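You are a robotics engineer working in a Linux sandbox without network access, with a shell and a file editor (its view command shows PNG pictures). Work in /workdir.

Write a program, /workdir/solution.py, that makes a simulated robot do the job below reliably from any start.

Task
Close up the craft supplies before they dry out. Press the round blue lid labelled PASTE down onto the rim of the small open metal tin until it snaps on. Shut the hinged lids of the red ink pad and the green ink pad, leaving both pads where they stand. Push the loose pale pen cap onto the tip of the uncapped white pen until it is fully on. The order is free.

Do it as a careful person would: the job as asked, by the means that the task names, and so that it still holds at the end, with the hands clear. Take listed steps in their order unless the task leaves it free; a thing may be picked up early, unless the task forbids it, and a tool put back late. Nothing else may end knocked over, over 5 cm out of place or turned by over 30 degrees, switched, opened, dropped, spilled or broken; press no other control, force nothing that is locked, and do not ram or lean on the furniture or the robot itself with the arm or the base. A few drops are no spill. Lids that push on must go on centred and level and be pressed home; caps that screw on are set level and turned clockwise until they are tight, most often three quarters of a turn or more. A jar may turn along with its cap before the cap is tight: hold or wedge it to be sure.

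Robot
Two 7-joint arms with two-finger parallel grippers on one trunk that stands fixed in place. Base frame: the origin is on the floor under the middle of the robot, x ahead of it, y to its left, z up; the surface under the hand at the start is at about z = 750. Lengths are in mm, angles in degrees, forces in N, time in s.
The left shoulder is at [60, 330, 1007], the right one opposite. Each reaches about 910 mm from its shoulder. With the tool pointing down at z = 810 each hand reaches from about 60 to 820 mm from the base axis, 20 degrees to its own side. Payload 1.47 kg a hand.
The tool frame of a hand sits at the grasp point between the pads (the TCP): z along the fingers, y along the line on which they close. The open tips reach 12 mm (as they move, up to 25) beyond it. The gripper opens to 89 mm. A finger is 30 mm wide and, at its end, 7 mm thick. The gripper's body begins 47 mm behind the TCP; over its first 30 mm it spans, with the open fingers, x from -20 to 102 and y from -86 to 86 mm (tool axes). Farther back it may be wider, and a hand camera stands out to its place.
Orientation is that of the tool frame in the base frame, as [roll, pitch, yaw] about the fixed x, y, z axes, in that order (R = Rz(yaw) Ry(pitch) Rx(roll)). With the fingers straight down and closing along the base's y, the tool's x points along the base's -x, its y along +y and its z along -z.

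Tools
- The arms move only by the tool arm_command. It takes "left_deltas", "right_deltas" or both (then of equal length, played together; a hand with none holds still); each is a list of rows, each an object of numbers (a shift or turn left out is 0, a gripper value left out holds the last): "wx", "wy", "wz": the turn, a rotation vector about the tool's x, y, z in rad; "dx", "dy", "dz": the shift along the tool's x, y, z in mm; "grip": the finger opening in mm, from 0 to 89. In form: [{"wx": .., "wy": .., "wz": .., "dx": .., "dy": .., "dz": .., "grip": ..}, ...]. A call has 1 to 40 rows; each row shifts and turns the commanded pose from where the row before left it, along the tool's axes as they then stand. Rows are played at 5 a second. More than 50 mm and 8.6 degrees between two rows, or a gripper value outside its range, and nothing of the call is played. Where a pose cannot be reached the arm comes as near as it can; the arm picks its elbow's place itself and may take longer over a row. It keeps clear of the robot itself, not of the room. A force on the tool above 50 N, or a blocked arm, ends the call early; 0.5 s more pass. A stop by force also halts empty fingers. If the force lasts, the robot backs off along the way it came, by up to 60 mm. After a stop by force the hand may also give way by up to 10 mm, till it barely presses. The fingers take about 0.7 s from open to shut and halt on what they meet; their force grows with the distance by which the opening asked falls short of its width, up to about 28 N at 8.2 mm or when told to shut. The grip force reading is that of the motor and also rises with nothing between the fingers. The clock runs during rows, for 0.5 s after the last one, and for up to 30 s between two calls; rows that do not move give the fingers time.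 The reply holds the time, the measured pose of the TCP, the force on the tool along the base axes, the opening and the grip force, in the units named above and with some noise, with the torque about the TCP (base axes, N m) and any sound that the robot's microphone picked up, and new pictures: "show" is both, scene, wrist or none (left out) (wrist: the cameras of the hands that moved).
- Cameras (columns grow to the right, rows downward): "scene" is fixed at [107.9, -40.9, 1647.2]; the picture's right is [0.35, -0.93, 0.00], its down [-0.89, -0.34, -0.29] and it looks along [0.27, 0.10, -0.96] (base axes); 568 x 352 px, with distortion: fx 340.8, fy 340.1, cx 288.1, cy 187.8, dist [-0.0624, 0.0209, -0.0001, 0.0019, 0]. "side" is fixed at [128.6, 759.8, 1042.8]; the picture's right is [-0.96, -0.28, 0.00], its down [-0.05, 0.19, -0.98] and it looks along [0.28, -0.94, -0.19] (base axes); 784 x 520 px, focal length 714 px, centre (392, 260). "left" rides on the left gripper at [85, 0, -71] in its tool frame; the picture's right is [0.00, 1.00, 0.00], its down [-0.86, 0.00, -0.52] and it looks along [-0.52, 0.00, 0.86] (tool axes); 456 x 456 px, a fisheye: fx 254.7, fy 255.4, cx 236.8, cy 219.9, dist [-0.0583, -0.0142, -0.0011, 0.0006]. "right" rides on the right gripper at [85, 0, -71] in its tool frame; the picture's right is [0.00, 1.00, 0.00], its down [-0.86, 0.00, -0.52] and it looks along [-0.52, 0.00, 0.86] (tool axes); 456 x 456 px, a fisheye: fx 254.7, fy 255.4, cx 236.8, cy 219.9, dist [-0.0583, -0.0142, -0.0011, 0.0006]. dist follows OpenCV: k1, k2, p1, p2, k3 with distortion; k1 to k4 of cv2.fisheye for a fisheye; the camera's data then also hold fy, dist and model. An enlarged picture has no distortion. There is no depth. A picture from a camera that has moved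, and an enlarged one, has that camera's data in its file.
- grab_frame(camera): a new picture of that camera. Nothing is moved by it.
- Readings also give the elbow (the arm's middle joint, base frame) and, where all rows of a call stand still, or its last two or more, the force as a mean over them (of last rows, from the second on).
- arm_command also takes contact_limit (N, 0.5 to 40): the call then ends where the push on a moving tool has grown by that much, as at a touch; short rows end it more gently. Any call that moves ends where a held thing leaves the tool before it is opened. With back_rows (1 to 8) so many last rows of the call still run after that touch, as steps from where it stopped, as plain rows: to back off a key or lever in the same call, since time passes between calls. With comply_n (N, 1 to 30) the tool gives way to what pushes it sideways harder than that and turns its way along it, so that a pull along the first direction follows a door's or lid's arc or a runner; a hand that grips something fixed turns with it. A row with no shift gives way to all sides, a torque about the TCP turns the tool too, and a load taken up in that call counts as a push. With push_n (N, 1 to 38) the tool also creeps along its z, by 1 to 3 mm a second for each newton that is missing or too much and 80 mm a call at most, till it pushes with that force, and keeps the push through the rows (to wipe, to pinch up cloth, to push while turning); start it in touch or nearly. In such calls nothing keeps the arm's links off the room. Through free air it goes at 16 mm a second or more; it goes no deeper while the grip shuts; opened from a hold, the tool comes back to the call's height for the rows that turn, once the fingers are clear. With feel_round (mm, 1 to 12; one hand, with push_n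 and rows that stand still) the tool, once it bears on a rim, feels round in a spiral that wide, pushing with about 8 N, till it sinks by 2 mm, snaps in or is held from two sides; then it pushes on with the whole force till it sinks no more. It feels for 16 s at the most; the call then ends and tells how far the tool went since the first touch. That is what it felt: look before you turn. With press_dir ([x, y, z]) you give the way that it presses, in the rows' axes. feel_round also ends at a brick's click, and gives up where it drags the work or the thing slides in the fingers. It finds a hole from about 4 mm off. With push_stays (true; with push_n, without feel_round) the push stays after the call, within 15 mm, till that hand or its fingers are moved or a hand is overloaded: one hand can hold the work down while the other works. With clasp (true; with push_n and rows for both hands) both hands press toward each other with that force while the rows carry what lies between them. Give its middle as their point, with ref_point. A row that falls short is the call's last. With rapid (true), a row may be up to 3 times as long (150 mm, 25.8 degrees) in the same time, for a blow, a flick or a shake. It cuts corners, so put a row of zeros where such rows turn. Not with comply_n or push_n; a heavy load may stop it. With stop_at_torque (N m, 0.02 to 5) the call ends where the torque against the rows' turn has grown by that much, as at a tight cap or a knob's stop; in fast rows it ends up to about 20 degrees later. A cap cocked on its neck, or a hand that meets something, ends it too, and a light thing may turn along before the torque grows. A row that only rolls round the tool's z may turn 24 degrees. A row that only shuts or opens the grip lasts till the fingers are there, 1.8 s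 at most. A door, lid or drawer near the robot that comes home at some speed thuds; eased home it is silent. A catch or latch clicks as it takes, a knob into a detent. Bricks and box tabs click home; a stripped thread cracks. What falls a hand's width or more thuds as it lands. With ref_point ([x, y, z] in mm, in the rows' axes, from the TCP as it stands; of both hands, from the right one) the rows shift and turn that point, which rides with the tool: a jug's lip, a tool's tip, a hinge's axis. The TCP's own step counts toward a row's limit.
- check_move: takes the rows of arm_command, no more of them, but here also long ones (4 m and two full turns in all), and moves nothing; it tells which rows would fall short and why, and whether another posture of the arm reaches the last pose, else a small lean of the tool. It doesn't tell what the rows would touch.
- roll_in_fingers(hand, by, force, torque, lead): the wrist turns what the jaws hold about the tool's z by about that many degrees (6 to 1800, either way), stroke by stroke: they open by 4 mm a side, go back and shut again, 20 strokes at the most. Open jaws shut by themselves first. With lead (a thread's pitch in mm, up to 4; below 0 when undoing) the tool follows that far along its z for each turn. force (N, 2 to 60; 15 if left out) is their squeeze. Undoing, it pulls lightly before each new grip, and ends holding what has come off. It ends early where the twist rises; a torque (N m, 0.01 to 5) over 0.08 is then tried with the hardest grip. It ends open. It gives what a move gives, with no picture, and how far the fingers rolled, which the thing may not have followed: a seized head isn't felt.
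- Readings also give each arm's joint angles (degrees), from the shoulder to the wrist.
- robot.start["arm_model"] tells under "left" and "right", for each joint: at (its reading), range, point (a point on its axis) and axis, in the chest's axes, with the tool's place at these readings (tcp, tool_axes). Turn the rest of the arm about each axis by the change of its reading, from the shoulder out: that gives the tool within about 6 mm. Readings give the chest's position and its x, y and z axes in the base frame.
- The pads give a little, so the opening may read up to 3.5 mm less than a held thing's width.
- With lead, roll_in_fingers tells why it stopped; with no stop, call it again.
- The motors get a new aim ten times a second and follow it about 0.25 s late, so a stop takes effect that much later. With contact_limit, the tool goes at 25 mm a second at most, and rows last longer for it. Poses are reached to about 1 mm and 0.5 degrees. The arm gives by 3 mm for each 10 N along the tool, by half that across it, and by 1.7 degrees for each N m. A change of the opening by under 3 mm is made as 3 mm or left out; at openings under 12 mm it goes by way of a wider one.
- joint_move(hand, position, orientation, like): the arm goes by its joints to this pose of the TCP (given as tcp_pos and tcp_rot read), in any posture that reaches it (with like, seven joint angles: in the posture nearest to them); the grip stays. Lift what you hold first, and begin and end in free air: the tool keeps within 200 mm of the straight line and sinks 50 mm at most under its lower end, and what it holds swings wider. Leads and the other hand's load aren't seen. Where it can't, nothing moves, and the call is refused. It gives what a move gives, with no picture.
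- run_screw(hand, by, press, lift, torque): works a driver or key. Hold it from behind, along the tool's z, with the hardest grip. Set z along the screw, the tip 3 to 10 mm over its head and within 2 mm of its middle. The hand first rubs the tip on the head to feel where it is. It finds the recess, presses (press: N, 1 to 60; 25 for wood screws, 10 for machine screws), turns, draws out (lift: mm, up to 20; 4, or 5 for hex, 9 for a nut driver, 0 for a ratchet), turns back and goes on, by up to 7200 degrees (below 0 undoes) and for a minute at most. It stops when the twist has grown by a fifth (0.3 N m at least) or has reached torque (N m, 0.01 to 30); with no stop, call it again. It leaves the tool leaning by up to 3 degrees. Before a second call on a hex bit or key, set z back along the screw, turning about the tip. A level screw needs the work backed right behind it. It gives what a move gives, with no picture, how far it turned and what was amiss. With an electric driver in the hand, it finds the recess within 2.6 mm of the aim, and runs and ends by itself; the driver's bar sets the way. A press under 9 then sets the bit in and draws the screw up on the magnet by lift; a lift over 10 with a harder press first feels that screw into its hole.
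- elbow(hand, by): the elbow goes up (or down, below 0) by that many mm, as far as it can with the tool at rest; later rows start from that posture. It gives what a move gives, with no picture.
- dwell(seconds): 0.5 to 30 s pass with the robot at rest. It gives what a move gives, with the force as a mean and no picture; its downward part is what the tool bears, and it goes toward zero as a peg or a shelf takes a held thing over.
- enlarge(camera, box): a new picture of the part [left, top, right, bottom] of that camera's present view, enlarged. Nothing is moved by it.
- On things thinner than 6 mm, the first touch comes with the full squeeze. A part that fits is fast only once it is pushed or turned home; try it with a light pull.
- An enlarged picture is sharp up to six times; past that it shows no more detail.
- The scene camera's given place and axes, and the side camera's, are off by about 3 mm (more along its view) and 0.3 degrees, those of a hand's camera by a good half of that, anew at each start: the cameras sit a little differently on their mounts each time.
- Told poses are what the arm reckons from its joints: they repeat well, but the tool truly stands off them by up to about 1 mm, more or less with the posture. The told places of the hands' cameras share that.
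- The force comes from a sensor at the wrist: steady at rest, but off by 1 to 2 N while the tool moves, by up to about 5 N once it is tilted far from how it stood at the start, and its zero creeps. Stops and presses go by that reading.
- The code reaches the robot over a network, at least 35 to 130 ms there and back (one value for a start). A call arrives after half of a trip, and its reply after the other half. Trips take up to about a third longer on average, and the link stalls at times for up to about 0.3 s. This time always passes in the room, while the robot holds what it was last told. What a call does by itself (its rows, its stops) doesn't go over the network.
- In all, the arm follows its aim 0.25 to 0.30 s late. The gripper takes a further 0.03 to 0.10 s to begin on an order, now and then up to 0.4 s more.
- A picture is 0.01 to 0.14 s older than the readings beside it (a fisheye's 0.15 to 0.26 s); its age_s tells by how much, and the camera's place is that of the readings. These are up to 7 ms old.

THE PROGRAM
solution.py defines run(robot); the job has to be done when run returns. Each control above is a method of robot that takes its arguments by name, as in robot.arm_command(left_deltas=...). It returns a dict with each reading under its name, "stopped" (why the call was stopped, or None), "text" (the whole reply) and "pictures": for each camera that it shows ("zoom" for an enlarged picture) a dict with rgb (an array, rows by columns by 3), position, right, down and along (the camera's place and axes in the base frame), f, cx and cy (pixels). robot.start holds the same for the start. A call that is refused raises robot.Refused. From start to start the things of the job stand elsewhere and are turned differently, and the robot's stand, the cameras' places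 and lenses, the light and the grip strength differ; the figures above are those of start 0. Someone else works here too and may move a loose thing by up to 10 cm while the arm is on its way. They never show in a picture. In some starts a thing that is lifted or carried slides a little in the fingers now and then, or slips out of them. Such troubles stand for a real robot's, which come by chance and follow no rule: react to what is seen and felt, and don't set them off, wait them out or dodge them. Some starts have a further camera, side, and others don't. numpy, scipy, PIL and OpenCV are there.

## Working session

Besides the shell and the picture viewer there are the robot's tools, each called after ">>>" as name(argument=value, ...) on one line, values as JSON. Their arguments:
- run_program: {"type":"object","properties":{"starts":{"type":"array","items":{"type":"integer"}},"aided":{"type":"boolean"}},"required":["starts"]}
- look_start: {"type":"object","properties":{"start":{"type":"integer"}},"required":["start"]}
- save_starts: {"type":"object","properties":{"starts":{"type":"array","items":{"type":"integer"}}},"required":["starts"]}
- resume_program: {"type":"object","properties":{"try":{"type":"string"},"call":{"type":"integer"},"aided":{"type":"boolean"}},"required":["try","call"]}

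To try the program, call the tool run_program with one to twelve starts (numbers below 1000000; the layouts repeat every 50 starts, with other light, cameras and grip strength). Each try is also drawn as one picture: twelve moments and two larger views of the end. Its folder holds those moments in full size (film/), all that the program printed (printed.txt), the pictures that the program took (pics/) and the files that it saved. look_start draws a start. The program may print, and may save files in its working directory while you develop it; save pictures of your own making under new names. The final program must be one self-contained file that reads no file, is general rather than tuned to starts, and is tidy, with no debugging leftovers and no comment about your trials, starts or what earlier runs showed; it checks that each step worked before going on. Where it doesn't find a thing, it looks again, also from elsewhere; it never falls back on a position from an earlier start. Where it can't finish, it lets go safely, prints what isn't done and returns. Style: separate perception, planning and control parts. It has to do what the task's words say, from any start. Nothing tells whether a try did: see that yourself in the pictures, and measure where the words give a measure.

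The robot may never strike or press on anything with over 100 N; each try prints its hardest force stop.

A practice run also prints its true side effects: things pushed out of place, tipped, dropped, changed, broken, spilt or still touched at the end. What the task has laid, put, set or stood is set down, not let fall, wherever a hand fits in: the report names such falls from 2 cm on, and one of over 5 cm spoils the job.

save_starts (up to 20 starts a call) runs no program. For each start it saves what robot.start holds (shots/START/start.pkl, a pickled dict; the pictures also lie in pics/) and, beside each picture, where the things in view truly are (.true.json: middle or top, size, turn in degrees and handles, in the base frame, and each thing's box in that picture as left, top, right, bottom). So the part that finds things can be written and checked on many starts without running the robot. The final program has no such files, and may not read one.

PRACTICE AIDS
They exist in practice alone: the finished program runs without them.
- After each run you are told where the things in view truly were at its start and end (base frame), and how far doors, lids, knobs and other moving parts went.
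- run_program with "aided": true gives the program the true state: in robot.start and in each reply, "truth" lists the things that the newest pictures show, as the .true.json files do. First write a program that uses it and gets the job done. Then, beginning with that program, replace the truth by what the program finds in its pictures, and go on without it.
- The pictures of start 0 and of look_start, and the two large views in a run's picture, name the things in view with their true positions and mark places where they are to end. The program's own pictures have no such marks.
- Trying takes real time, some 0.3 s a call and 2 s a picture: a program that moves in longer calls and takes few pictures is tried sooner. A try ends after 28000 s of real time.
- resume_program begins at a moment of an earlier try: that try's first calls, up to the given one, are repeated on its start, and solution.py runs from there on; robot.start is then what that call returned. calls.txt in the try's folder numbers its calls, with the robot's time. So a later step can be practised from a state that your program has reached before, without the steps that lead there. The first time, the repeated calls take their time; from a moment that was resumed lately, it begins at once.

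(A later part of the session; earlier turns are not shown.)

View /tmp/v1.png

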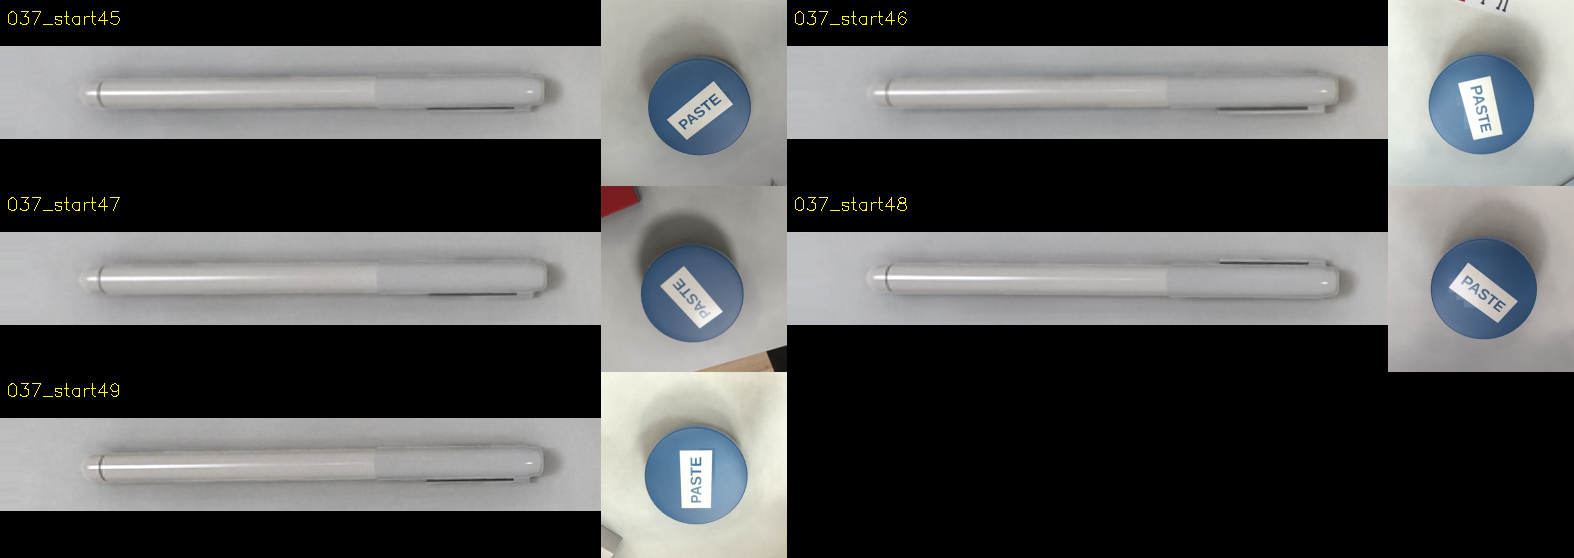

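View /tmp/v2.png

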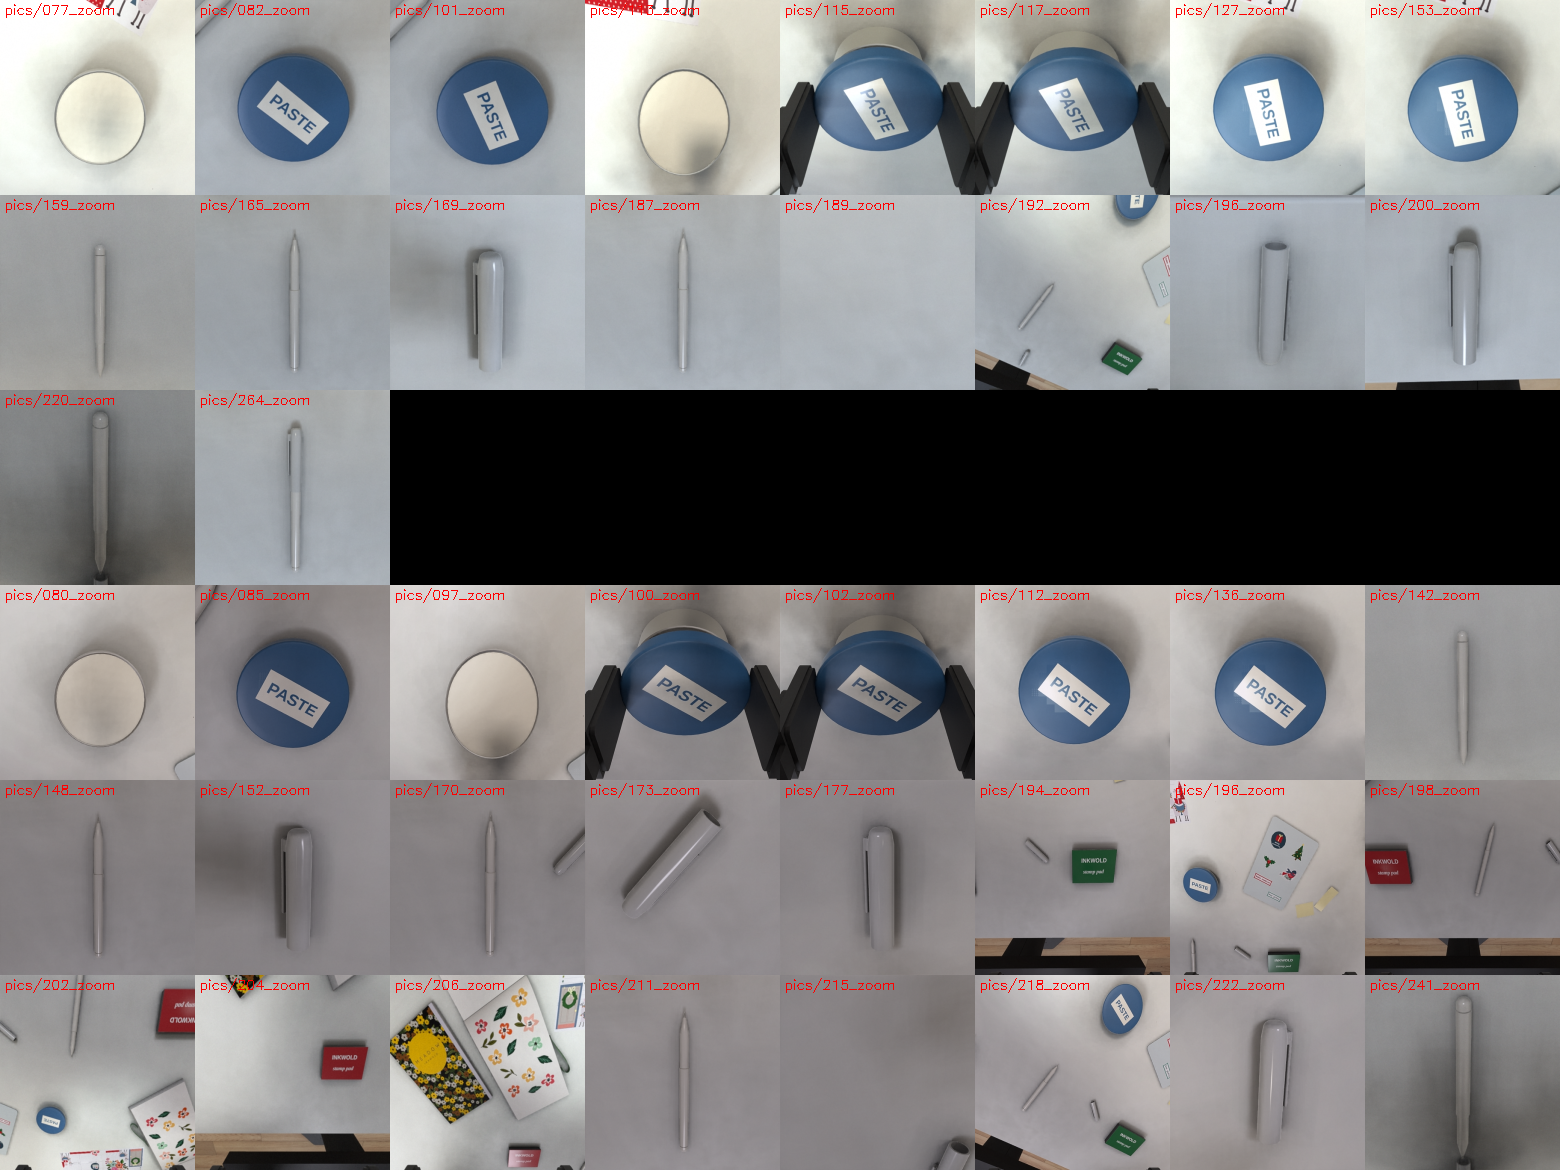

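View /workdir/runs/037_start48/film.png

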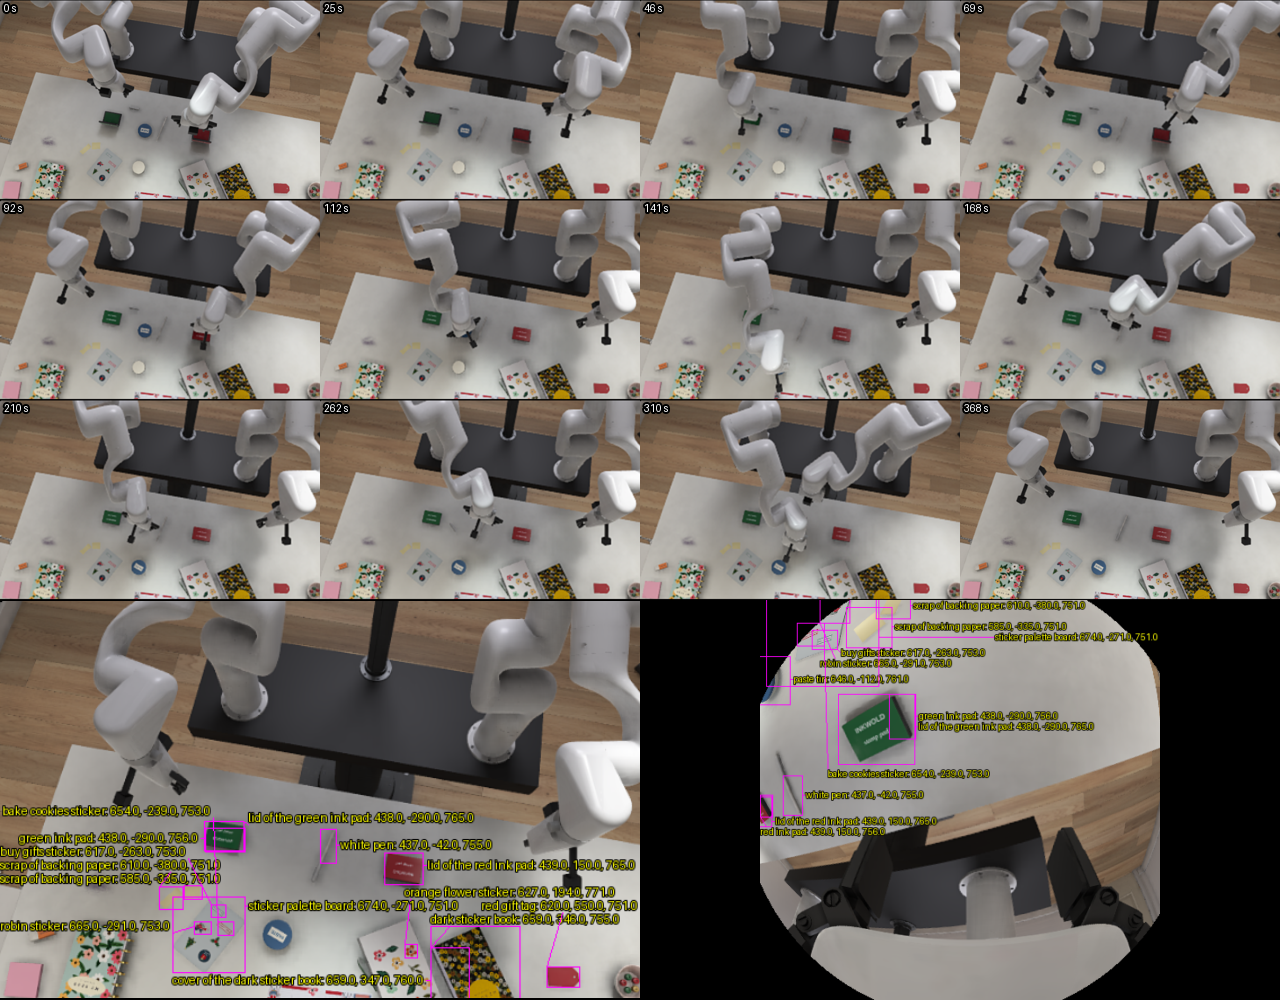

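>>> run_program(starts=[130,131,133,134,135,137,138,100,115,121])

```text
start 130: the program ran to its end; ended at 288 s after 184 calls; force stops 0; side effects: none; picture: runs/038_start130/film.png
truly, at the start (base frame, mm): paste tin middle [594.0, -68.0, 761.0], turned 75.0 degrees; lid of the red ink pad middle [429.0, 150.0, 789.0], turned to 95.0 degrees (shut 0.0, open 125.0); lid of the green ink pad middle [428.0, -290.0, 789.0], turned to 95.0 degrees (shut 0.0, open 125.0); white pen middle [396.0, -42.0, 754.0], turned -102.0 degrees; red ink pad middle [390.0, 150.0, 756.0], turned -90.0 degrees; leaf sticker middle [580.0, 151.0, 771.0], its own corners [[573.0, 164.0, 771.0], [573.0, 147.0, 770.0], [587.0, 137.0, 771.0], [586.0, 154.0, 771.0]], 100% lying open; pink flower sticker middle [599.0, 125.0, 771.0], its own corners [[591.0, 138.0, 771.0], [587.0, 118.0, 770.0], [607.0, 113.0, 771.0], [610.0, 133.0, 771.0]], 100% lying open; green ink pad middle [390.0, -290.0, 756.0], turned -90.0 degrees; orange flower sticker middle [577.0, 194.0, 771.0], its own corners [[564.0, 202.0, 771.0], [562.0, 189.0, 771.0], [588.0, 185.0, 771.0], [586.0, 204.0, 771.0]], 100% lying open; amber flower sticker middle [608.0, 167.0, 771.0], its own corners [[598.0, 179.0, 771.0], [596.0, 158.0, 771.0], [622.0, 161.0, 772.0], [619.0, 176.0, 772.0]], 100% lying open; leaf sticker middle [638.0, 140.0, 772.0], its own corners [[632.0, 149.0, 772.0], [631.0, 126.0, 771.0], [643.0, 132.0, 772.0], [644.0, 153.0, 772.0]], 100% lying open; paste tin lid middle [420.0, -120.0, 754.0], turned -90.0 degrees; green elastic of the sticker book middle [641.0, 102.0, 755.0], its own corners [[615.0, 92.0, 751.0], [619.0, 80.0, 751.0], [634.0, 88.0, 752.0],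 [678.0, 133.0, 759.0]], 61% lying open; scrap of backing paper middle [535.0, -335.0, 751.0], its own corners [[515.0, -319.0, 752.0], [523.0, -358.0, 752.0], [555.0, -351.0, 751.0], [546.0, -312.0, 751.0]], 100% lying open; olive sprig sticker middle [613.0, 209.0, 772.0], its own corners [[605.0, 223.0, 772.0], [603.0, 194.0, 772.0], [620.0, 198.0, 772.0], [624.0, 223.0, 772.0]], 100% lying open; white pen cap middle [321.0, -195.0, 755.0], turned -180.0 degrees
truly, at the end (base frame, mm): paste tin middle [593.0, -69.0, 761.0], turned 75.0 degrees; lid of the red ink pad middle [388.0, 150.0, 765.0], turned to -0.0 degrees (shut 0.0, open 125.0); lid of the green ink pad middle [389.0, -290.0, 765.0], turned to -0.0 degrees (shut 0.0, open 125.0); white pen middle [390.0, -44.0, 755.0], turned 77.0 degrees; green ink pad middle [389.0, -290.0, 756.0], turned -90.0 degrees; scrap of backing paper middle [535.0, -335.0, 751.0], its own corners [[515.0, -319.0, 752.0], [523.0, -358.0, 752.0], [555.0, -351.0, 751.0], [546.0, -312.0, 751.0]], 100% lying open; scrap of backing paper middle [560.0, -380.0, 751.0], its own corners [[544.0, -355.0, 752.0], [531.0, -373.0, 752.0], [576.0, -405.0, 753.0], [588.0, -387.0, 753.0]], 100% lying open; cover of the dark sticker book middle [609.0, 347.0, 760.0], turned to -0.0 degrees (shut 0.0, open 183.0); buy gifts sticker middle [567.0, -263.0, 753.0], its own corners [[566.0, -250.0, 753.0], [555.0, -279.0, 753.0], [568.0, -275.0, 753.0], [580.0, -246.0, 753.0]], 100% lying open; dark sticker book middle [609.0, 346.0, 755.0], turned -57.0 degrees; red gift tag middle [570.0, 550.0, 751.0], turned -82.0 degrees; red ink pad middle [388.0, 150.0, 756.0], turned -90.0 degrees; robin sticker middle [615.0, -291.0, 753.0], its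 own corners [[603.0, -281.0, 753.0], [604.0, -308.0, 753.0], [624.0, -305.0, 753.0], [625.0, -277.0, 753.0]], 100% lying open; orange flower sticker middle [577.0, 194.0, 771.0], its own corners [[564.0, 202.0, 771.0], [562.0, 189.0, 771.0], [588.0, 185.0, 771.0], [586.0, 204.0, 771.0]], 100% lying open; bake cookies sticker middle [604.0, -239.0, 753.0], its own corners [[604.0, -224.0, 753.0], [590.0, -259.0, 753.0], [604.0, -253.0, 753.0], [618.0, -218.0, 753.0]], 100% lying open; sticker palette board middle [624.0, -271.0, 751.0], turned -117.0 degrees
truly, parts that move: lid of the red ink pad turns from 0 (shut) to 125 (open) degrees: 95 at the start, -0 to 95 on the way, -0 at the end; lid of the green ink pad turns from 0 (shut) to 125 (open) degrees: 95 at the start, -0 to 95 on the way, -0 at the end; cover of the dark sticker book turns from 0 (shut) to 183 (open) degrees: -0 at the start, -0 to -0 on the way, -0 at the end
Done shutting the green ink pad (heard: click).
Done shutting the red ink pad (heard: click).
Done closing the paste tin (heard: snap).
Done capping the pen (heard: snap).
Everything is closed.

start 131: the program ran to its end; ended at 278 s after 187 calls; force stops 0; side effects: none; picture: runs/038_start131/film.png
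truly, at the start (base frame, mm): paste tin middle [660.0, -90.0, 761.0], turned -106.0 degrees; lid of the red ink pad middle [479.0, 200.0, 789.0], turned to 95.0 degrees (shut 0.0, open 125.0); lid of the green ink pad middle [478.0, -240.0, 789.0], turned to 95.0 degrees (shut 0.0, open 125.0); white pen middle [446.0, 7.0, 754.0], turned -102.0 degrees; orange flower sticker middle [627.0, 244.0, 771.0], its own corners [[614.0, 252.0, 771.0], [612.0, 239.0, 771.0], [638.0, 235.0, 771.0], [636.0, 254.0, 771.0]], 100% lying open; leaf sticker middle [630.0, 201.0, 771.0], its own corners [[623.0, 214.0, 771.0], [623.0, 197.0, 770.0], [637.0, 187.0, 771.0], [636.0, 204.0, 771.0]], 100% lying open; amber flower sticker middle [658.0, 217.0, 771.0], its own corners [[648.0, 229.0, 771.0], [646.0, 208.0, 771.0], [672.0, 211.0, 772.0], [669.0, 226.0, 772.0]], 100% lying open; pink flower sticker middle [649.0, 175.0, 771.0], its own corners [[641.0, 188.0, 771.0], [637.0, 168.0, 770.0], [657.0, 163.0, 771.0], [660.0, 183.0, 771.0]], 100% lying open; olive sprig sticker middle [663.0, 259.0, 772.0], its own corners [[655.0, 273.0, 772.0], [653.0, 244.0, 772.0], [670.0, 248.0, 772.0], [674.0, 273.0, 772.0]], 100% lying open; red ink pad middle [440.0, 200.0, 756.0], turned -90.0 degrees; leaf sticker middle [688.0, 190.0, 772.0], its own corners [[682.0, 199.0, 772.0], [681.0, 176.0, 771.0], [693.0, 182.0, 772.0], [694.0, 203.0, 772.0]], 100% lying open; flower sticker book middle [684.0, 234.0, 761.0], turned -59.0 degrees; amber flower sticker middle [690.0, 286.0, 773.0], its own corners [[680.0, 296.0, 773.0], [680.0, 276.0, 772.0], [700.0, 276.0, 773.0], [705.0, 290.0, 773.0]], 100% lying open; leaf sticker middle [708.0, 256.0, 773.0], its own corners [[696.0, 265.0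, 773.0], [699.0, 253.0, 773.0], [720.0, 246.0, 773.0], [718.0, 260.0, 773.0]], 100% lying open; mint flower sticker middle [714.0, 212.0, 772.0], its own corners [[708.0, 224.0, 772.0], [706.0, 201.0, 772.0], [724.0, 203.0, 772.0], [723.0, 221.0, 773.0]], 100% lying open; green elastic of the sticker book middle [691.0, 152.0, 755.0], its own corners [[665.0, 142.0, 751.0], [669.0, 130.0, 751.0], [684.0, 138.0, 752.0], [728.0, 183.0, 759.0]], 61% lying open
truly, at the end (base frame, mm): paste tin middle [660.0, -91.0, 761.0], turned -106.0 degrees; lid of the red ink pad middle [439.0, 200.0, 765.0], turned to -0.0 degrees (shut 0.0, open 125.0); lid of the green ink pad middle [439.0, -240.0, 765.0], turned to -0.0 degrees (shut 0.0, open 125.0); white pen middle [439.0, 10.0, 755.0], turned -101.0 degrees; green ink pad middle [439.0, -240.0, 756.0], turned -90.0 degrees; red ink pad middle [439.0, 200.0, 756.0], turned -90.0 degrees; scrap of backing paper middle [585.0, -285.0, 751.0], its own corners [[565.0, -269.0, 752.0], [573.0, -308.0, 752.0], [605.0, -301.0, 751.0], [596.0, -262.0, 751.0]], 100% lying open; scrap of backing paper middle [610.0, -330.0, 751.0], its own corners [[594.0, -305.0, 752.0], [581.0, -323.0, 752.0], [626.0, -355.0, 753.0], [639.0, -337.0, 753.0]], 100% lying open; cover of the dark sticker book middle [659.0, 397.0, 760.0], turned to -0.0 degrees (shut 0.0, open 183.0); dark sticker book middle [659.0, 396.0, 755.0], turned -57.0 degrees; orange flower sticker middle [627.0, 244.0, 771.0], its own corners [[614.0, 252.0, 771.0], [612.0, 239.0, 771.0], [638.0, 235.0, 771.0], [636.0, 254.0, 771.0]], 100% lying open; olive sprig sticker middle [663.0, 259.0, 772.0], its own corners [[655.0, 273.0, 772.0], [653.0, 244.0, 772.0], [670.0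, 248.0, 772.0], [674.0, 273.0, 772.0]], 100% lying open; buy gifts sticker middle [617.0, -213.0, 753.0], its own corners [[616.0, -200.0, 753.0], [605.0, -229.0, 753.0], [618.0, -225.0, 753.0], [630.0, -196.0, 753.0]], 100% lying open; leaf sticker middle [630.0, 201.0, 771.0], its own corners [[623.0, 214.0, 771.0], [623.0, 197.0, 770.0], [637.0, 187.0, 771.0], [636.0, 204.0, 771.0]], 100% lying open; red gift tag middle [620.0, 600.0, 751.0], turned -82.0 degrees; amber flower sticker middle [690.0, 286.0, 773.0], its own corners [[680.0, 296.0, 773.0], [680.0, 276.0, 772.0], [700.0, 276.0, 773.0], [705.0, 290.0, 773.0]], 100% lying open
truly, parts that move: lid of the red ink pad turns from 0 (shut) to 125 (open) degrees: 95 at the start, -0 to 95 on the way, -0 at the end; lid of the green ink pad turns from 0 (shut) to 125 (open) degrees: 95 at the start, -0 to 95 on the way, -0 at the end; cover of the dark sticker book turns from 0 (shut) to 183 (open) degrees: -0 at the start, -0 to -0 on the way, -0 at the end; sprung leg of the tweezers turns from 0 (shut) to 4 (open) degrees: -0 at the start, -0 to -0 on the way, -0 at the end
Done shutting the green ink pad (heard: click).
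Done shutting the red ink pad (heard: click).
Done closing the paste tin (heard: snap).
Done capping the pen (heard: snap).
Everything is closed.

start 133: the program ran to its end; ended at 289 s after 187 calls; force stops 0; side effects: none; picture: runs/038_start133/film.png
truly, at the start (base frame, mm): paste tin middle [368.0, 215.0, 761.0], turned 149.0 degrees; lid of the red ink pad middle [529.0, 250.0, 789.0], turned to 95.0 degrees (shut 0.0, open 125.0); lid of the green ink pad middle [528.0, -190.0, 789.0], turned to 95.0 degrees (shut 0.0, open 125.0); white pen middle [496.0, 57.0, 754.0], turned -102.0 degrees; red ink pad middle [490.0, 250.0, 756.0], turned -90.0 degrees; white pen cap middle [421.0, -95.0, 755.0], turned -180.0 degrees; green ink pad middle [490.0, -190.0, 756.0], turned -90.0 degrees; paste tin lid middle [520.0, -20.0, 754.0], turned -90.0 degrees; orange flower sticker middle [677.0, 294.0, 771.0], its own corners [[664.0, 302.0, 771.0], [662.0, 289.0, 771.0], [688.0, 285.0, 771.0], [686.0, 304.0, 771.0]], 100% lying open; leaf sticker middle [680.0, 251.0, 771.0], its own corners [[673.0, 264.0, 771.0], [673.0, 247.0, 770.0], [687.0, 237.0, 771.0], [686.0, 254.0, 771.0]], 100% lying open; amber flower sticker middle [708.0, 267.0, 771.0], its own corners [[698.0, 279.0, 771.0], [696.0, 258.0, 771.0], [722.0, 261.0, 772.0], [719.0, 276.0, 772.0]], 100% lying open; pink flower sticker middle [699.0, 225.0, 771.0], its own corners [[691.0, 238.0, 771.0], [687.0, 218.0, 770.0], [707.0, 213.0, 771.0], [710.0, 233.0, 771.0]], 100% lying open; olive sprig sticker middle [713.0, 309.0, 772.0], its own corners [[705.0, 323.0, 772.0], [703.0, 294.0, 772.0], [720.0, 298.0, 772.0], [724.0, 323.0, 772.0]], 100% lying open; scrap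 of backing paper middle [635.0, -235.0, 751.0], its own corners [[615.0, -219.0, 752.0], [623.0, -258.0, 752.0], [655.0, -251.0, 751.0], [646.0, -212.0, 751.0]], 100% lying open; buy gifts sticker middle [667.0, -163.0, 753.0], its own corners [[666.0, -150.0, 753.0], [655.0, -180.0, 753.0], [668.0, -175.0, 753.0], [680.0, -146.0, 753.0]], 100% lying open; flower sticker book middle [734.0, 284.0, 761.0], turned -59.0 degrees
truly, at the end (base frame, mm): paste tin middle [367.0, 216.0, 761.0], turned 149.0 degrees; lid of the red ink pad middle [490.0, 250.0, 765.0], turned to -0.0 degrees (shut 0.0, open 125.0); lid of the green ink pad middle [489.0, -190.0, 765.0], turned to -0.0 degrees (shut 0.0, open 125.0); white pen middle [487.0, 53.0, 755.0], turned 78.0 degrees; paste tin lid middle [367.0, 216.0, 771.0], turned 82.0 degrees; red ink pad middle [490.0, 250.0, 756.0], turned -90.0 degrees; green ink pad middle [489.0, -190.0, 756.0], turned -90.0 degrees; orange flower sticker middle [677.0, 294.0, 771.0], its own corners [[664.0, 302.0, 771.0], [662.0, 289.0, 771.0], [688.0, 285.0, 771.0], [686.0, 304.0, 771.0]], 100% lying open; scrap of backing paper middle [635.0, -235.0, 751.0], its own corners [[615.0, -219.0, 752.0], [623.0, -258.0, 752.0], [655.0, -251.0, 751.0], [646.0, -212.0, 751.0]], 100% lying open; scrap of backing paper middle [660.0, -280.0, 751.0], its own corners [[644.0, -255.0, 752.0], [631.0, -273.0, 752.0], [676.0, -305.0, 753.0], [689.0, -287.0, 753.0]], 100% lying open; leaf sticker middle [680.0, 251.0, 771.0], its own corners [[673.0, 264.0, 771.0], [673.0, 247.0, 770.0], [687.0, 237.0, 771.0], [686.0, 254.0, 771.0]], 100% lying open; cover of the dark sticker book middle [709.0, 447.0, 760.0], turned to -0.0 degrees (shut 0.0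, open 183.0); dark sticker book middle [709.0, 446.0, 755.0], turned -57.0 degrees; olive sprig sticker middle [713.0, 309.0, 772.0], its own corners [[705.0, 323.0, 772.0], [703.0, 294.0, 772.0], [720.0, 298.0, 772.0], [724.0, 323.0, 772.0]], 100% lying open; amber flower sticker middle [708.0, 267.0, 771.0], its own corners [[698.0, 279.0, 771.0], [696.0, 258.0, 771.0], [722.0, 261.0, 772.0], [719.0, 276.0, 772.0]], 100% lying open; pink flower sticker middle [699.0, 225.0, 771.0], its own corners [[691.0, 238.0, 771.0], [687.0, 218.0, 770.0], [707.0, 213.0, 771.0], [710.0, 233.0, 771.0]], 100% lying open
truly, parts that move: lid of the red ink pad turns from 0 (shut) to 125 (open) degrees: 95 at the start, -0 to 95 on the way, -0 at the end; lid of the green ink pad turns from 0 (shut) to 125 (open) degrees: 95 at the start, -0 to 95 on the way, -0 at the end; cover of the dark sticker book turns from 0 (shut) to 183 (open) degrees: -0 at the start, -0 to -0 on the way, -0 at the end
Done shutting the green ink pad (heard: click).
Done shutting the red ink pad (heard: click).
Done closing the paste tin (heard: snap).
Done capping the pen (heard: snap).
Everything is closed.

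start 134: the program ran to its end; ended at 277 s after 188 calls; force stops 0; side effects: none; picture: runs/038_start134/film.png
truly, at the start (base frame, mm): paste tin middle [635.0, 70.0, 761.0], turned 80.0 degrees; lid of the red ink pad middle [479.0, 200.0, 789.0], turned to 95.0 degrees (shut 0.0, open 125.0); lid of the green ink pad middle [478.0, -240.0, 789.0], turned to 95.0 degrees (shut 0.0, open 125.0); white pen middle [446.0, 7.0, 754.0], turned -102.0 degrees; red ink pad middle [440.0, 200.0, 756.0], turned -90.0 degrees; leaf sticker middle [630.0, 201.0, 771.0], its own corners [[623.0, 214.0, 771.0], [623.0, 197.0, 770.0], [637.0, 187.0, 771.0], [636.0, 204.0, 771.0]], 100% lying open; orange flower sticker middle [627.0, 244.0, 771.0], its own corners [[614.0, 252.0, 771.0], [612.0, 239.0, 771.0], [638.0, 235.0, 771.0], [636.0, 254.0, 771.0]], 100% lying open; pink flower sticker middle [649.0, 175.0, 771.0], its own corners [[641.0, 188.0, 771.0], [637.0, 168.0, 770.0], [657.0, 163.0, 771.0], [660.0, 183.0, 771.0]], 100% lying open; amber flower sticker middle [658.0, 217.0, 771.0], its own corners [[648.0, 229.0, 771.0], [646.0, 208.0, 771.0], [672.0, 211.0, 772.0], [669.0, 226.0, 772.0]], 100% lying open; olive sprig sticker middle [663.0, 259.0, 772.0], its own corners [[655.0, 273.0, 772.0], [653.0, 244.0, 772.0], [670.0, 248.0, 772.0], [674.0, 273.0, 772.0]], 100% lying open; leaf sticker middle [688.0, 190.0, 772.0], its own corners [[682.0, 199.0, 772.0], [681.0, 176.0, 771.0], [693.0, 182.0, 772.0], [694.0, 203.0, 772.0]], 100% lying open; green ink pad middle [440.0, -240.0, 756.0], turned -90.0 degrees; flower sticker book middle [684.0, 234.0, 761.0], turned -59.0 degrees; white pen cap middle [371.0, -145.0, 755.0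], turned -180.0 degrees; green elastic of the sticker book middle [691.0, 152.0, 755.0], its own corners [[665.0, 142.0, 751.0], [669.0, 130.0, 751.0], [684.0, 138.0, 752.0], [728.0, 183.0, 759.0]], 61% lying open; mint flower sticker middle [714.0, 212.0, 772.0], its own corners [[708.0, 224.0, 772.0], [706.0, 201.0, 772.0], [724.0, 203.0, 772.0], [723.0, 221.0, 773.0]], 100% lying open
truly, at the end (base frame, mm): paste tin middle [634.0, 70.0, 761.0], turned 80.0 degrees; lid of the red ink pad middle [439.0, 200.0, 765.0], turned to -0.0 degrees (shut 0.0, open 125.0); lid of the green ink pad middle [438.0, -240.0, 765.0], turned to -0.0 degrees (shut 0.0, open 125.0); white pen middle [437.0, 7.0, 755.0], turned 77.0 degrees; green ink pad middle [438.0, -240.0, 756.0], turned -90.0 degrees; red ink pad middle [439.0, 200.0, 756.0], turned -90.0 degrees; scrap of backing paper middle [585.0, -285.0, 751.0], its own corners [[565.0, -269.0, 752.0], [573.0, -308.0, 752.0], [605.0, -301.0, 751.0], [596.0, -262.0, 751.0]], 100% lying open; scrap of backing paper middle [610.0, -330.0, 751.0], its own corners [[594.0, -305.0, 752.0], [581.0, -323.0, 752.0], [626.0, -355.0, 753.0], [639.0, -337.0, 753.0]], 100% lying open; cover of the dark sticker book middle [659.0, 397.0, 760.0], turned to -0.0 degrees (shut 0.0, open 183.0); dark sticker book middle [659.0, 396.0, 755.0], turned -57.0 degrees; orange flower sticker middle [627.0, 244.0, 771.0], its own corners [[614.0, 252.0, 771.0], [612.0, 239.0, 771.0], [638.0, 235.0, 771.0], [636.0, 254.0, 771.0]], 100% lying open; buy gifts sticker middle [617.0, -213.0, 753.0], its own corners [[616.0, -200.0, 753.0], [605.0, -229.0, 753.0], [618.0, -225.0, 753.0], [630.0, -196.0, 753.0]], 100% lying open; olive sprig sticker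 middle [663.0, 259.0, 772.0], its own corners [[655.0, 273.0, 772.0], [653.0, 244.0, 772.0], [670.0, 248.0, 772.0], [674.0, 273.0, 772.0]], 100% lying open; leaf sticker middle [630.0, 201.0, 771.0], its own corners [[623.0, 214.0, 771.0], [623.0, 197.0, 770.0], [637.0, 187.0, 771.0], [636.0, 204.0, 771.0]], 100% lying open; red gift tag middle [620.0, 600.0, 751.0], turned -82.0 degrees; amber flower sticker middle [690.0, 286.0, 773.0], its own corners [[680.0, 296.0, 773.0], [680.0, 276.0, 772.0], [700.0, 276.0, 773.0], [705.0, 290.0, 773.0]], 100% lying open
truly, parts that move: lid of the red ink pad turns from 0 (shut) to 125 (open) degrees: 95 at the start, -0 to 95 on the way, -0 at the end; lid of the green ink pad turns from 0 (shut) to 125 (open) degrees: 95 at the start, -0 to 95 on the way, -0 at the end; cover of the dark sticker book turns from 0 (shut) to 183 (open) degrees: -0 at the start, -0 to -0 on the way, -0 at the end
Done shutting the green ink pad (heard: click).
Done shutting the red ink pad (heard: click).
Done closing the paste tin (heard: snap).
Done capping the pen (heard: snap).
Everything is closed.

start 135: the program ran to its end; ended at 315 s after 209 calls; force stops 0; side effects: none; picture: runs/038_start135/film.png
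truly, at the start (base frame, mm): paste tin middle [588.0, 9.0, 761.0], turned -48.0 degrees; lid of the red ink pad middle [479.0, 250.0, 789.0], turned to 95.0 degrees (shut 0.0, open 125.0); lid of the green ink pad middle [478.0, -190.0, 789.0], turned to 95.0 degrees (shut 0.0, open 125.0); white pen middle [446.0, 57.0, 754.0], turned -102.0 degrees; green ink pad middle [440.0, -190.0, 756.0], turned -90.0 degrees; buy gifts sticker middle [617.0, -163.0, 753.0], its own corners [[616.0, -150.0, 753.0], [605.0, -179.0, 753.0], [618.0, -175.0, 753.0], [630.0, -146.0, 753.0]], 100% lying open; scrap of backing paper middle [585.0, -235.0, 751.0], its own corners [[565.0, -219.0, 752.0], [573.0, -258.0, 752.0], [605.0, -251.0, 751.0], [596.0, -212.0, 751.0]], 100% lying open; paste tin lid middle [470.0, -20.0, 754.0], turned -90.0 degrees; bake cookies sticker middle [654.0, -139.0, 753.0], its own corners [[654.0, -124.0, 753.0], [640.0, -159.0, 753.0], [654.0, -153.0, 753.0], [668.0, -118.0, 753.0]], 100% lying open; white pen cap middle [371.0, -95.0, 755.0], turned -180.0 degrees; robin sticker middle [665.0, -191.0, 753.0], its own corners [[653.0, -181.0, 753.0], [654.0, -208.0, 753.0], [674.0, -205.0, 753.0], [675.0, -177.0, 753.0]], 100% lying open; scrap of backing paper middle [610.0, -280.0, 751.0], its own corners [[594.0, -255.0, 752.0], [581.0, -273.0, 752.0], [626.0, -305.0, 753.0], [639.0, -287.0, 753.0]], 100% lying open; sticker palette board middle [674.0, -171.0, 751.0], turned -117.0 degrees; holly sticker middle [686.0, -150.0, 753.0], its own corners [[677.0, -143.0, 753.0], [681.0, -167.0, 753.0], [690.0, -165.0, 753.0], [696.0, -137.0, 753.0]], 100% lying open; red ink pad middle [440.0, 250.0, 756.0], turned -90.0 degrees; fir tree sticker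 middle [703.0, -211.0, 753.0], its own corners [[690.0, -197.0, 753.0], [689.0, -216.0, 753.0], [716.0, -223.0, 753.0], [716.0, -206.0, 753.0]], 100% lying open
truly, at the end (base frame, mm): paste tin middle [588.0, 11.0, 761.0], turned -47.0 degrees; lid of the red ink pad middle [439.0, 250.0, 765.0], turned to -0.0 degrees (shut 0.0, open 125.0); lid of the green ink pad middle [439.0, -190.0, 765.0], turned to -0.0 degrees (shut 0.0, open 125.0); white pen middle [423.0, 67.0, 755.0], turned 70.0 degrees; red ink pad middle [439.0, 250.0, 756.0], turned -90.0 degrees; green ink pad middle [439.0, -190.0, 756.0], turned -90.0 degrees; orange flower sticker middle [627.0, 294.0, 771.0], its own corners [[614.0, 302.0, 771.0], [612.0, 289.0, 771.0], [638.0, 285.0, 771.0], [636.0, 304.0, 771.0]], 100% lying open; scrap of backing paper middle [610.0, -280.0, 751.0], its own corners [[594.0, -255.0, 752.0], [581.0, -273.0, 752.0], [626.0, -305.0, 753.0], [639.0, -287.0, 753.0]], 100% lying open; scrap of backing paper middle [585.0, -235.0, 751.0], its own corners [[565.0, -219.0, 752.0], [573.0, -258.0, 752.0], [605.0, -251.0, 751.0], [596.0, -212.0, 751.0]], 100% lying open; cover of the dark sticker book middle [659.0, 447.0, 760.0], turned to -0.0 degrees (shut 0.0, open 183.0); leaf sticker middle [630.0, 251.0, 771.0], its own corners [[623.0, 264.0, 771.0], [623.0, 247.0, 770.0], [637.0, 237.0, 771.0], [636.0, 254.0, 771.0]], 100% lying open; dark sticker book middle [659.0, 446.0, 755.0], turned -57.0 degrees; olive sprig sticker middle [663.0, 309.0, 772.0], its own corners [[655.0, 323.0, 772.0], [653.0, 294.0, 772.0], [670.0, 298.0, 772.0], [674.0, 323.0, 772.0]], 100% lying open; amber flower sticker middle [658.0, 267.0, 771.0], its own corners [[648.0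, 279.0, 771.0], [646.0, 258.0, 771.0], [672.0, 261.0, 772.0], [669.0, 276.0, 772.0]], 100% lying open; amber flower sticker middle [690.0, 336.0, 773.0], its own corners [[680.0, 346.0, 773.0], [680.0, 326.0, 772.0], [700.0, 326.0, 773.0], [705.0, 340.0, 773.0]], 100% lying open; pink flower sticker middle [649.0, 225.0, 771.0], its own corners [[641.0, 238.0, 771.0], [637.0, 218.0, 770.0], [657.0, 213.0, 771.0], [660.0, 233.0, 771.0]], 100% lying open
truly, parts that move: lid of the red ink pad turns from 0 (shut) to 125 (open) degrees: 95 at the start, -0 to 95 on the way, -0 at the end; lid of the green ink pad turns from 0 (shut) to 125 (open) degrees: 95 at the start, -0 to 95 on the way, -0 at the end; cover of the dark sticker book turns from 0 (shut) to 183 (open) degrees: -0 at the start, -0 to -0 on the way, -0 at the end
Done shutting the green ink pad (heard: click).
Done shutting the red ink pad (heard: click).
Done closing the paste tin (heard: snap).
Done capping the pen (heard: snap).
Everything is closed.

start 137: the program ran to its end; ended at 279 s after 184 calls; force stops 0; side effects: none; picture: runs/038_start137/film.png
truly, at the start (base frame, mm): paste tin middle [559.0, 117.0, 761.0], turned 172.0 degrees; lid of the red ink pad middle [479.0, 250.0, 789.0], turned to 95.0 degrees (shut 0.0, open 125.0); lid of the green ink pad middle [478.0, -190.0, 789.0], turned to 95.0 degrees (shut 0.0, open 125.0); white pen middle [446.0, 57.0, 754.0], turned -102.0 degrees; green ink pad middle [440.0, -190.0, 756.0], turned -90.0 degrees; white pen cap middle [371.0, -95.0, 755.0], turned -180.0 degrees; red ink pad middle [440.0, 250.0, 756.0], turned -90.0 degrees; paste tin lid middle [470.0, -20.0, 754.0], turned -90.0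 degrees; scrap of backing paper middle [585.0, -235.0, 751.0], its own corners [[565.0, -219.0, 752.0], [573.0, -258.0, 752.0], [605.0, -251.0, 751.0], [596.0, -212.0, 751.0]], 100% lying open; buy gifts sticker middle [617.0, -163.0, 753.0], its own corners [[616.0, -150.0, 753.0], [605.0, -179.0, 753.0], [618.0, -175.0, 753.0], [630.0, -146.0, 753.0]], 100% lying open; scrap of backing paper middle [610.0, -280.0, 751.0], its own corners [[594.0, -255.0, 752.0], [581.0, -273.0, 752.0], [626.0, -305.0, 753.0], [639.0, -287.0, 753.0]], 100% lying open; leaf sticker middle [630.0, 251.0, 771.0], its own corners [[623.0, 264.0, 771.0], [623.0, 247.0, 770.0], [637.0, 237.0, 771.0], [636.0, 254.0, 771.0]], 100% lying open; orange flower sticker middle [627.0, 294.0, 771.0], its own corners [[614.0, 302.0, 771.0], [612.0, 289.0, 771.0], [638.0, 285.0, 771.0], [636.0, 304.0, 771.0]], 100% lying open; bake cookies sticker middle [654.0, -139.0, 753.0], its own corners [[654.0, -124.0, 753.0], [640.0, -159.0, 753.0], [654.0, -153.0, 753.0], [668.0, -118.0, 753.0]], 100% lying open; robin sticker middle [665.0, -191.0, 753.0], its own corners [[653.0, -181.0, 753.0], [654.0, -208.0, 753.0], [674.0, -205.0, 753.0], [675.0, -177.0, 753.0]], 100% lying open; pink flower sticker middle [649.0, 225.0, 771.0], its own corners [[641.0, 238.0, 771.0], [637.0, 218.0, 770.0], [657.0, 213.0, 771.0], [660.0, 233.0, 771.0]], 100% lying open
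truly, at the end (base frame, mm): paste tin middle [558.0, 117.0, 761.0], turned 172.0 degrees; lid of the red ink pad middle [439.0, 251.0, 765.0], turned to -0.0 degrees (shut 0.0, open 125.0); lid of the green ink pad middle [439.0, -190.0, 765.0], turned to -0.0 degrees (shut 0.0, open 125.0); white pen middle [437.0, 57.0, 755.0], turned -101.0 degrees; red ink pad middle [439.0, 251.0, 756.0], turned -90.0 degrees; green ink pad middle [439.0, -190.0, 756.0], turned -90.0 degrees; orange flower sticker middle [627.0, 294.0, 771.0], its own corners [[614.0, 302.0, 771.0], [612.0, 289.0, 771.0], [638.0, 285.0, 771.0], [636.0, 304.0, 771.0]], 100% lying open; scrap of backing paper middle [610.0, -280.0, 751.0], its own corners [[594.0, -255.0, 752.0], [581.0, -273.0, 752.0], [626.0, -305.0, 753.0], [639.0, -287.0, 753.0]], 100% lying open; scrap of backing paper middle [585.0, -235.0, 751.0], its own corners [[565.0, -219.0, 752.0], [573.0, -258.0, 752.0], [605.0, -251.0, 751.0], [596.0, -212.0, 751.0]], 100% lying open; cover of the dark sticker book middle [659.0, 447.0, 760.0], turned to -0.0 degrees (shut 0.0, open 183.0); leaf sticker middle [630.0, 251.0, 771.0], its own corners [[623.0, 264.0, 771.0], [623.0, 247.0, 770.0], [637.0, 237.0, 771.0], [636.0, 254.0, 771.0]], 100% lying open; dark sticker book middle [659.0, 446.0, 755.0], turned -57.0 degrees; olive sprig sticker middle [663.0, 309.0, 772.0], its own corners [[655.0, 323.0, 772.0], [653.0, 294.0, 772.0], [670.0, 298.0, 772.0], [674.0, 323.0, 772.0]], 100% lying open; amber flower sticker middle [658.0, 267.0, 771.0], its own corners [[648.0, 279.0, 771.0], [646.0, 258.0, 771.0], [672.0, 261.0, 772.0], [669.0, 276.0, 772.0]], 100% lying open; amber flower sticker middle [690.0, 336.0, 773.0], its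 own corners [[680.0, 346.0, 773.0], [680.0, 326.0, 772.0], [700.0, 326.0, 773.0], [705.0, 340.0, 773.0]], 100% lying open; pink flower sticker middle [649.0, 225.0, 771.0], its own corners [[641.0, 238.0, 771.0], [637.0, 218.0, 770.0], [657.0, 213.0, 771.0], [660.0, 233.0, 771.0]], 100% lying open
truly, parts that move: lid of the red ink pad turns from 0 (shut) to 125 (open) degrees: 95 at the start, 0 to 95 on the way, -0 at the end; lid of the green ink pad turns from 0 (shut) to 125 (open) degrees: 95 at the start, -0 to 95 on the way, -0 at the end; cover of the dark sticker book turns from 0 (shut) to 183 (open) degrees: -0 at the start, -0 to -0 on the way, -0 at the end
Done shutting the green ink pad (heard: click).
Done shutting the red ink pad (heard: click).
Done closing the paste tin (heard: snap).
Done capping the pen (heard: snap).
Everything is closed.

start 138: the program ran to its end; ended at 283 s after 188 calls; force stops 0; side effects: none; picture: runs/038_start138/film.png
truly, at the start (base frame, mm): paste tin middle [610.0, -67.0, 761.0], turned -53.0 degrees; lid of the red ink pad middle [429.0, 200.0, 789.0], turned to 95.0 degrees (shut 0.0, open 125.0); lid of the green ink pad middle [428.0, -240.0, 789.0], turned to 95.0 degrees (shut 0.0, open 125.0); white pen middle [396.0, 8.0, 754.0], turned -102.0 degrees; red ink pad middle [390.0, 200.0, 756.0], turned -90.0 degrees; leaf sticker middle [580.0, 201.0, 771.0], its own corners [[573.0, 214.0, 771.0], [573.0, 197.0, 770.0], [587.0, 187.0, 771.0], [586.0, 204.0, 771.0]], 100% lying open; pink flower sticker middle [599.0, 175.0, 771.0], its own corners [[591.0, 188.0, 771.0], [587.0, 168.0, 770.0], [607.0, 163.0, 771.0], [610.0, 183.0, 771.0]], 100% lying open;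 orange flower sticker middle [577.0, 244.0, 771.0], its own corners [[564.0, 252.0, 771.0], [562.0, 239.0, 771.0], [588.0, 235.0, 771.0], [586.0, 254.0, 771.0]], 100% lying open; green ink pad middle [390.0, -240.0, 756.0], turned -90.0 degrees; amber flower sticker middle [608.0, 217.0, 771.0], its own corners [[598.0, 229.0, 771.0], [596.0, 208.0, 771.0], [622.0, 211.0, 772.0], [619.0, 226.0, 772.0]], 100% lying open; white pen cap middle [321.0, -145.0, 755.0], turned -180.0 degrees; olive sprig sticker middle [613.0, 259.0, 772.0], its own corners [[605.0, 273.0, 772.0], [603.0, 244.0, 772.0], [620.0, 248.0, 772.0], [624.0, 273.0, 772.0]], 100% lying open; leaf sticker middle [638.0, 190.0, 772.0], its own corners [[632.0, 199.0, 772.0], [631.0, 176.0, 771.0], [643.0, 182.0, 772.0], [644.0, 203.0, 772.0]], 100% lying open; paste tin lid middle [420.0, -70.0, 754.0], turned -90.0 degrees; green elastic of the sticker book middle [641.0, 152.0, 755.0], its own corners [[615.0, 142.0, 751.0], [619.0, 130.0, 751.0], [634.0, 138.0, 752.0], [678.0, 183.0, 759.0]], 61% lying open; flower sticker book middle [634.0, 234.0, 761.0], turned -59.0 degrees
truly, at the end (base frame, mm): paste tin middle [609.0, -67.0, 761.0], turned -53.0 degrees; lid of the red ink pad middle [389.0, 200.0, 765.0], turned to -0.0 degrees (shut 0.0, open 125.0); lid of the green ink pad middle [389.0, -240.0, 765.0], turned to -0.0 degrees (shut 0.0, open 125.0); white pen middle [389.0, 8.0, 755.0], turned -100.0 degrees; green ink pad middle [389.0, -240.0, 756.0], turned -90.0 degrees; scrap of backing paper middle [560.0, -330.0, 751.0], its own corners [[544.0, -305.0, 752.0], [531.0, -323.0, 752.0], [576.0, -355.0, 753.0], [589.0, -337.0, 753.0]], 100% lying open; red ink pad middle [389.0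, 200.0, 756.0], turned -90.0 degrees; scrap of backing paper middle [535.0, -285.0, 751.0], its own corners [[515.0, -269.0, 752.0], [523.0, -308.0, 752.0], [555.0, -301.0, 751.0], [546.0, -262.0, 751.0]], 100% lying open; cover of the dark sticker book middle [609.0, 397.0, 760.0], turned to -0.0 degrees (shut 0.0, open 183.0); dark sticker book middle [609.0, 396.0, 755.0], turned -57.0 degrees; orange flower sticker middle [577.0, 244.0, 771.0], its own corners [[564.0, 252.0, 771.0], [562.0, 239.0, 771.0], [588.0, 235.0, 771.0], [586.0, 254.0, 771.0]], 100% lying open; olive sprig sticker middle [613.0, 259.0, 772.0], its own corners [[605.0, 273.0, 772.0], [603.0, 244.0, 772.0], [620.0, 248.0, 772.0], [624.0, 273.0, 772.0]], 100% lying open; buy gifts sticker middle [567.0, -213.0, 753.0], its own corners [[566.0, -200.0, 753.0], [555.0, -229.0, 753.0], [568.0, -225.0, 753.0], [580.0, -196.0, 753.0]], 100% lying open; leaf sticker middle [580.0, 201.0, 771.0], its own corners [[573.0, 214.0, 771.0], [573.0, 197.0, 770.0], [587.0, 187.0, 771.0], [586.0, 204.0, 771.0]], 100% lying open; amber flower sticker middle [640.0, 286.0, 773.0], its own corners [[630.0, 296.0, 773.0], [630.0, 276.0, 772.0], [650.0, 276.0, 773.0], [655.0, 290.0, 773.0]], 100% lying open; red gift tag middle [570.0, 600.0, 751.0], turned -82.0 degrees
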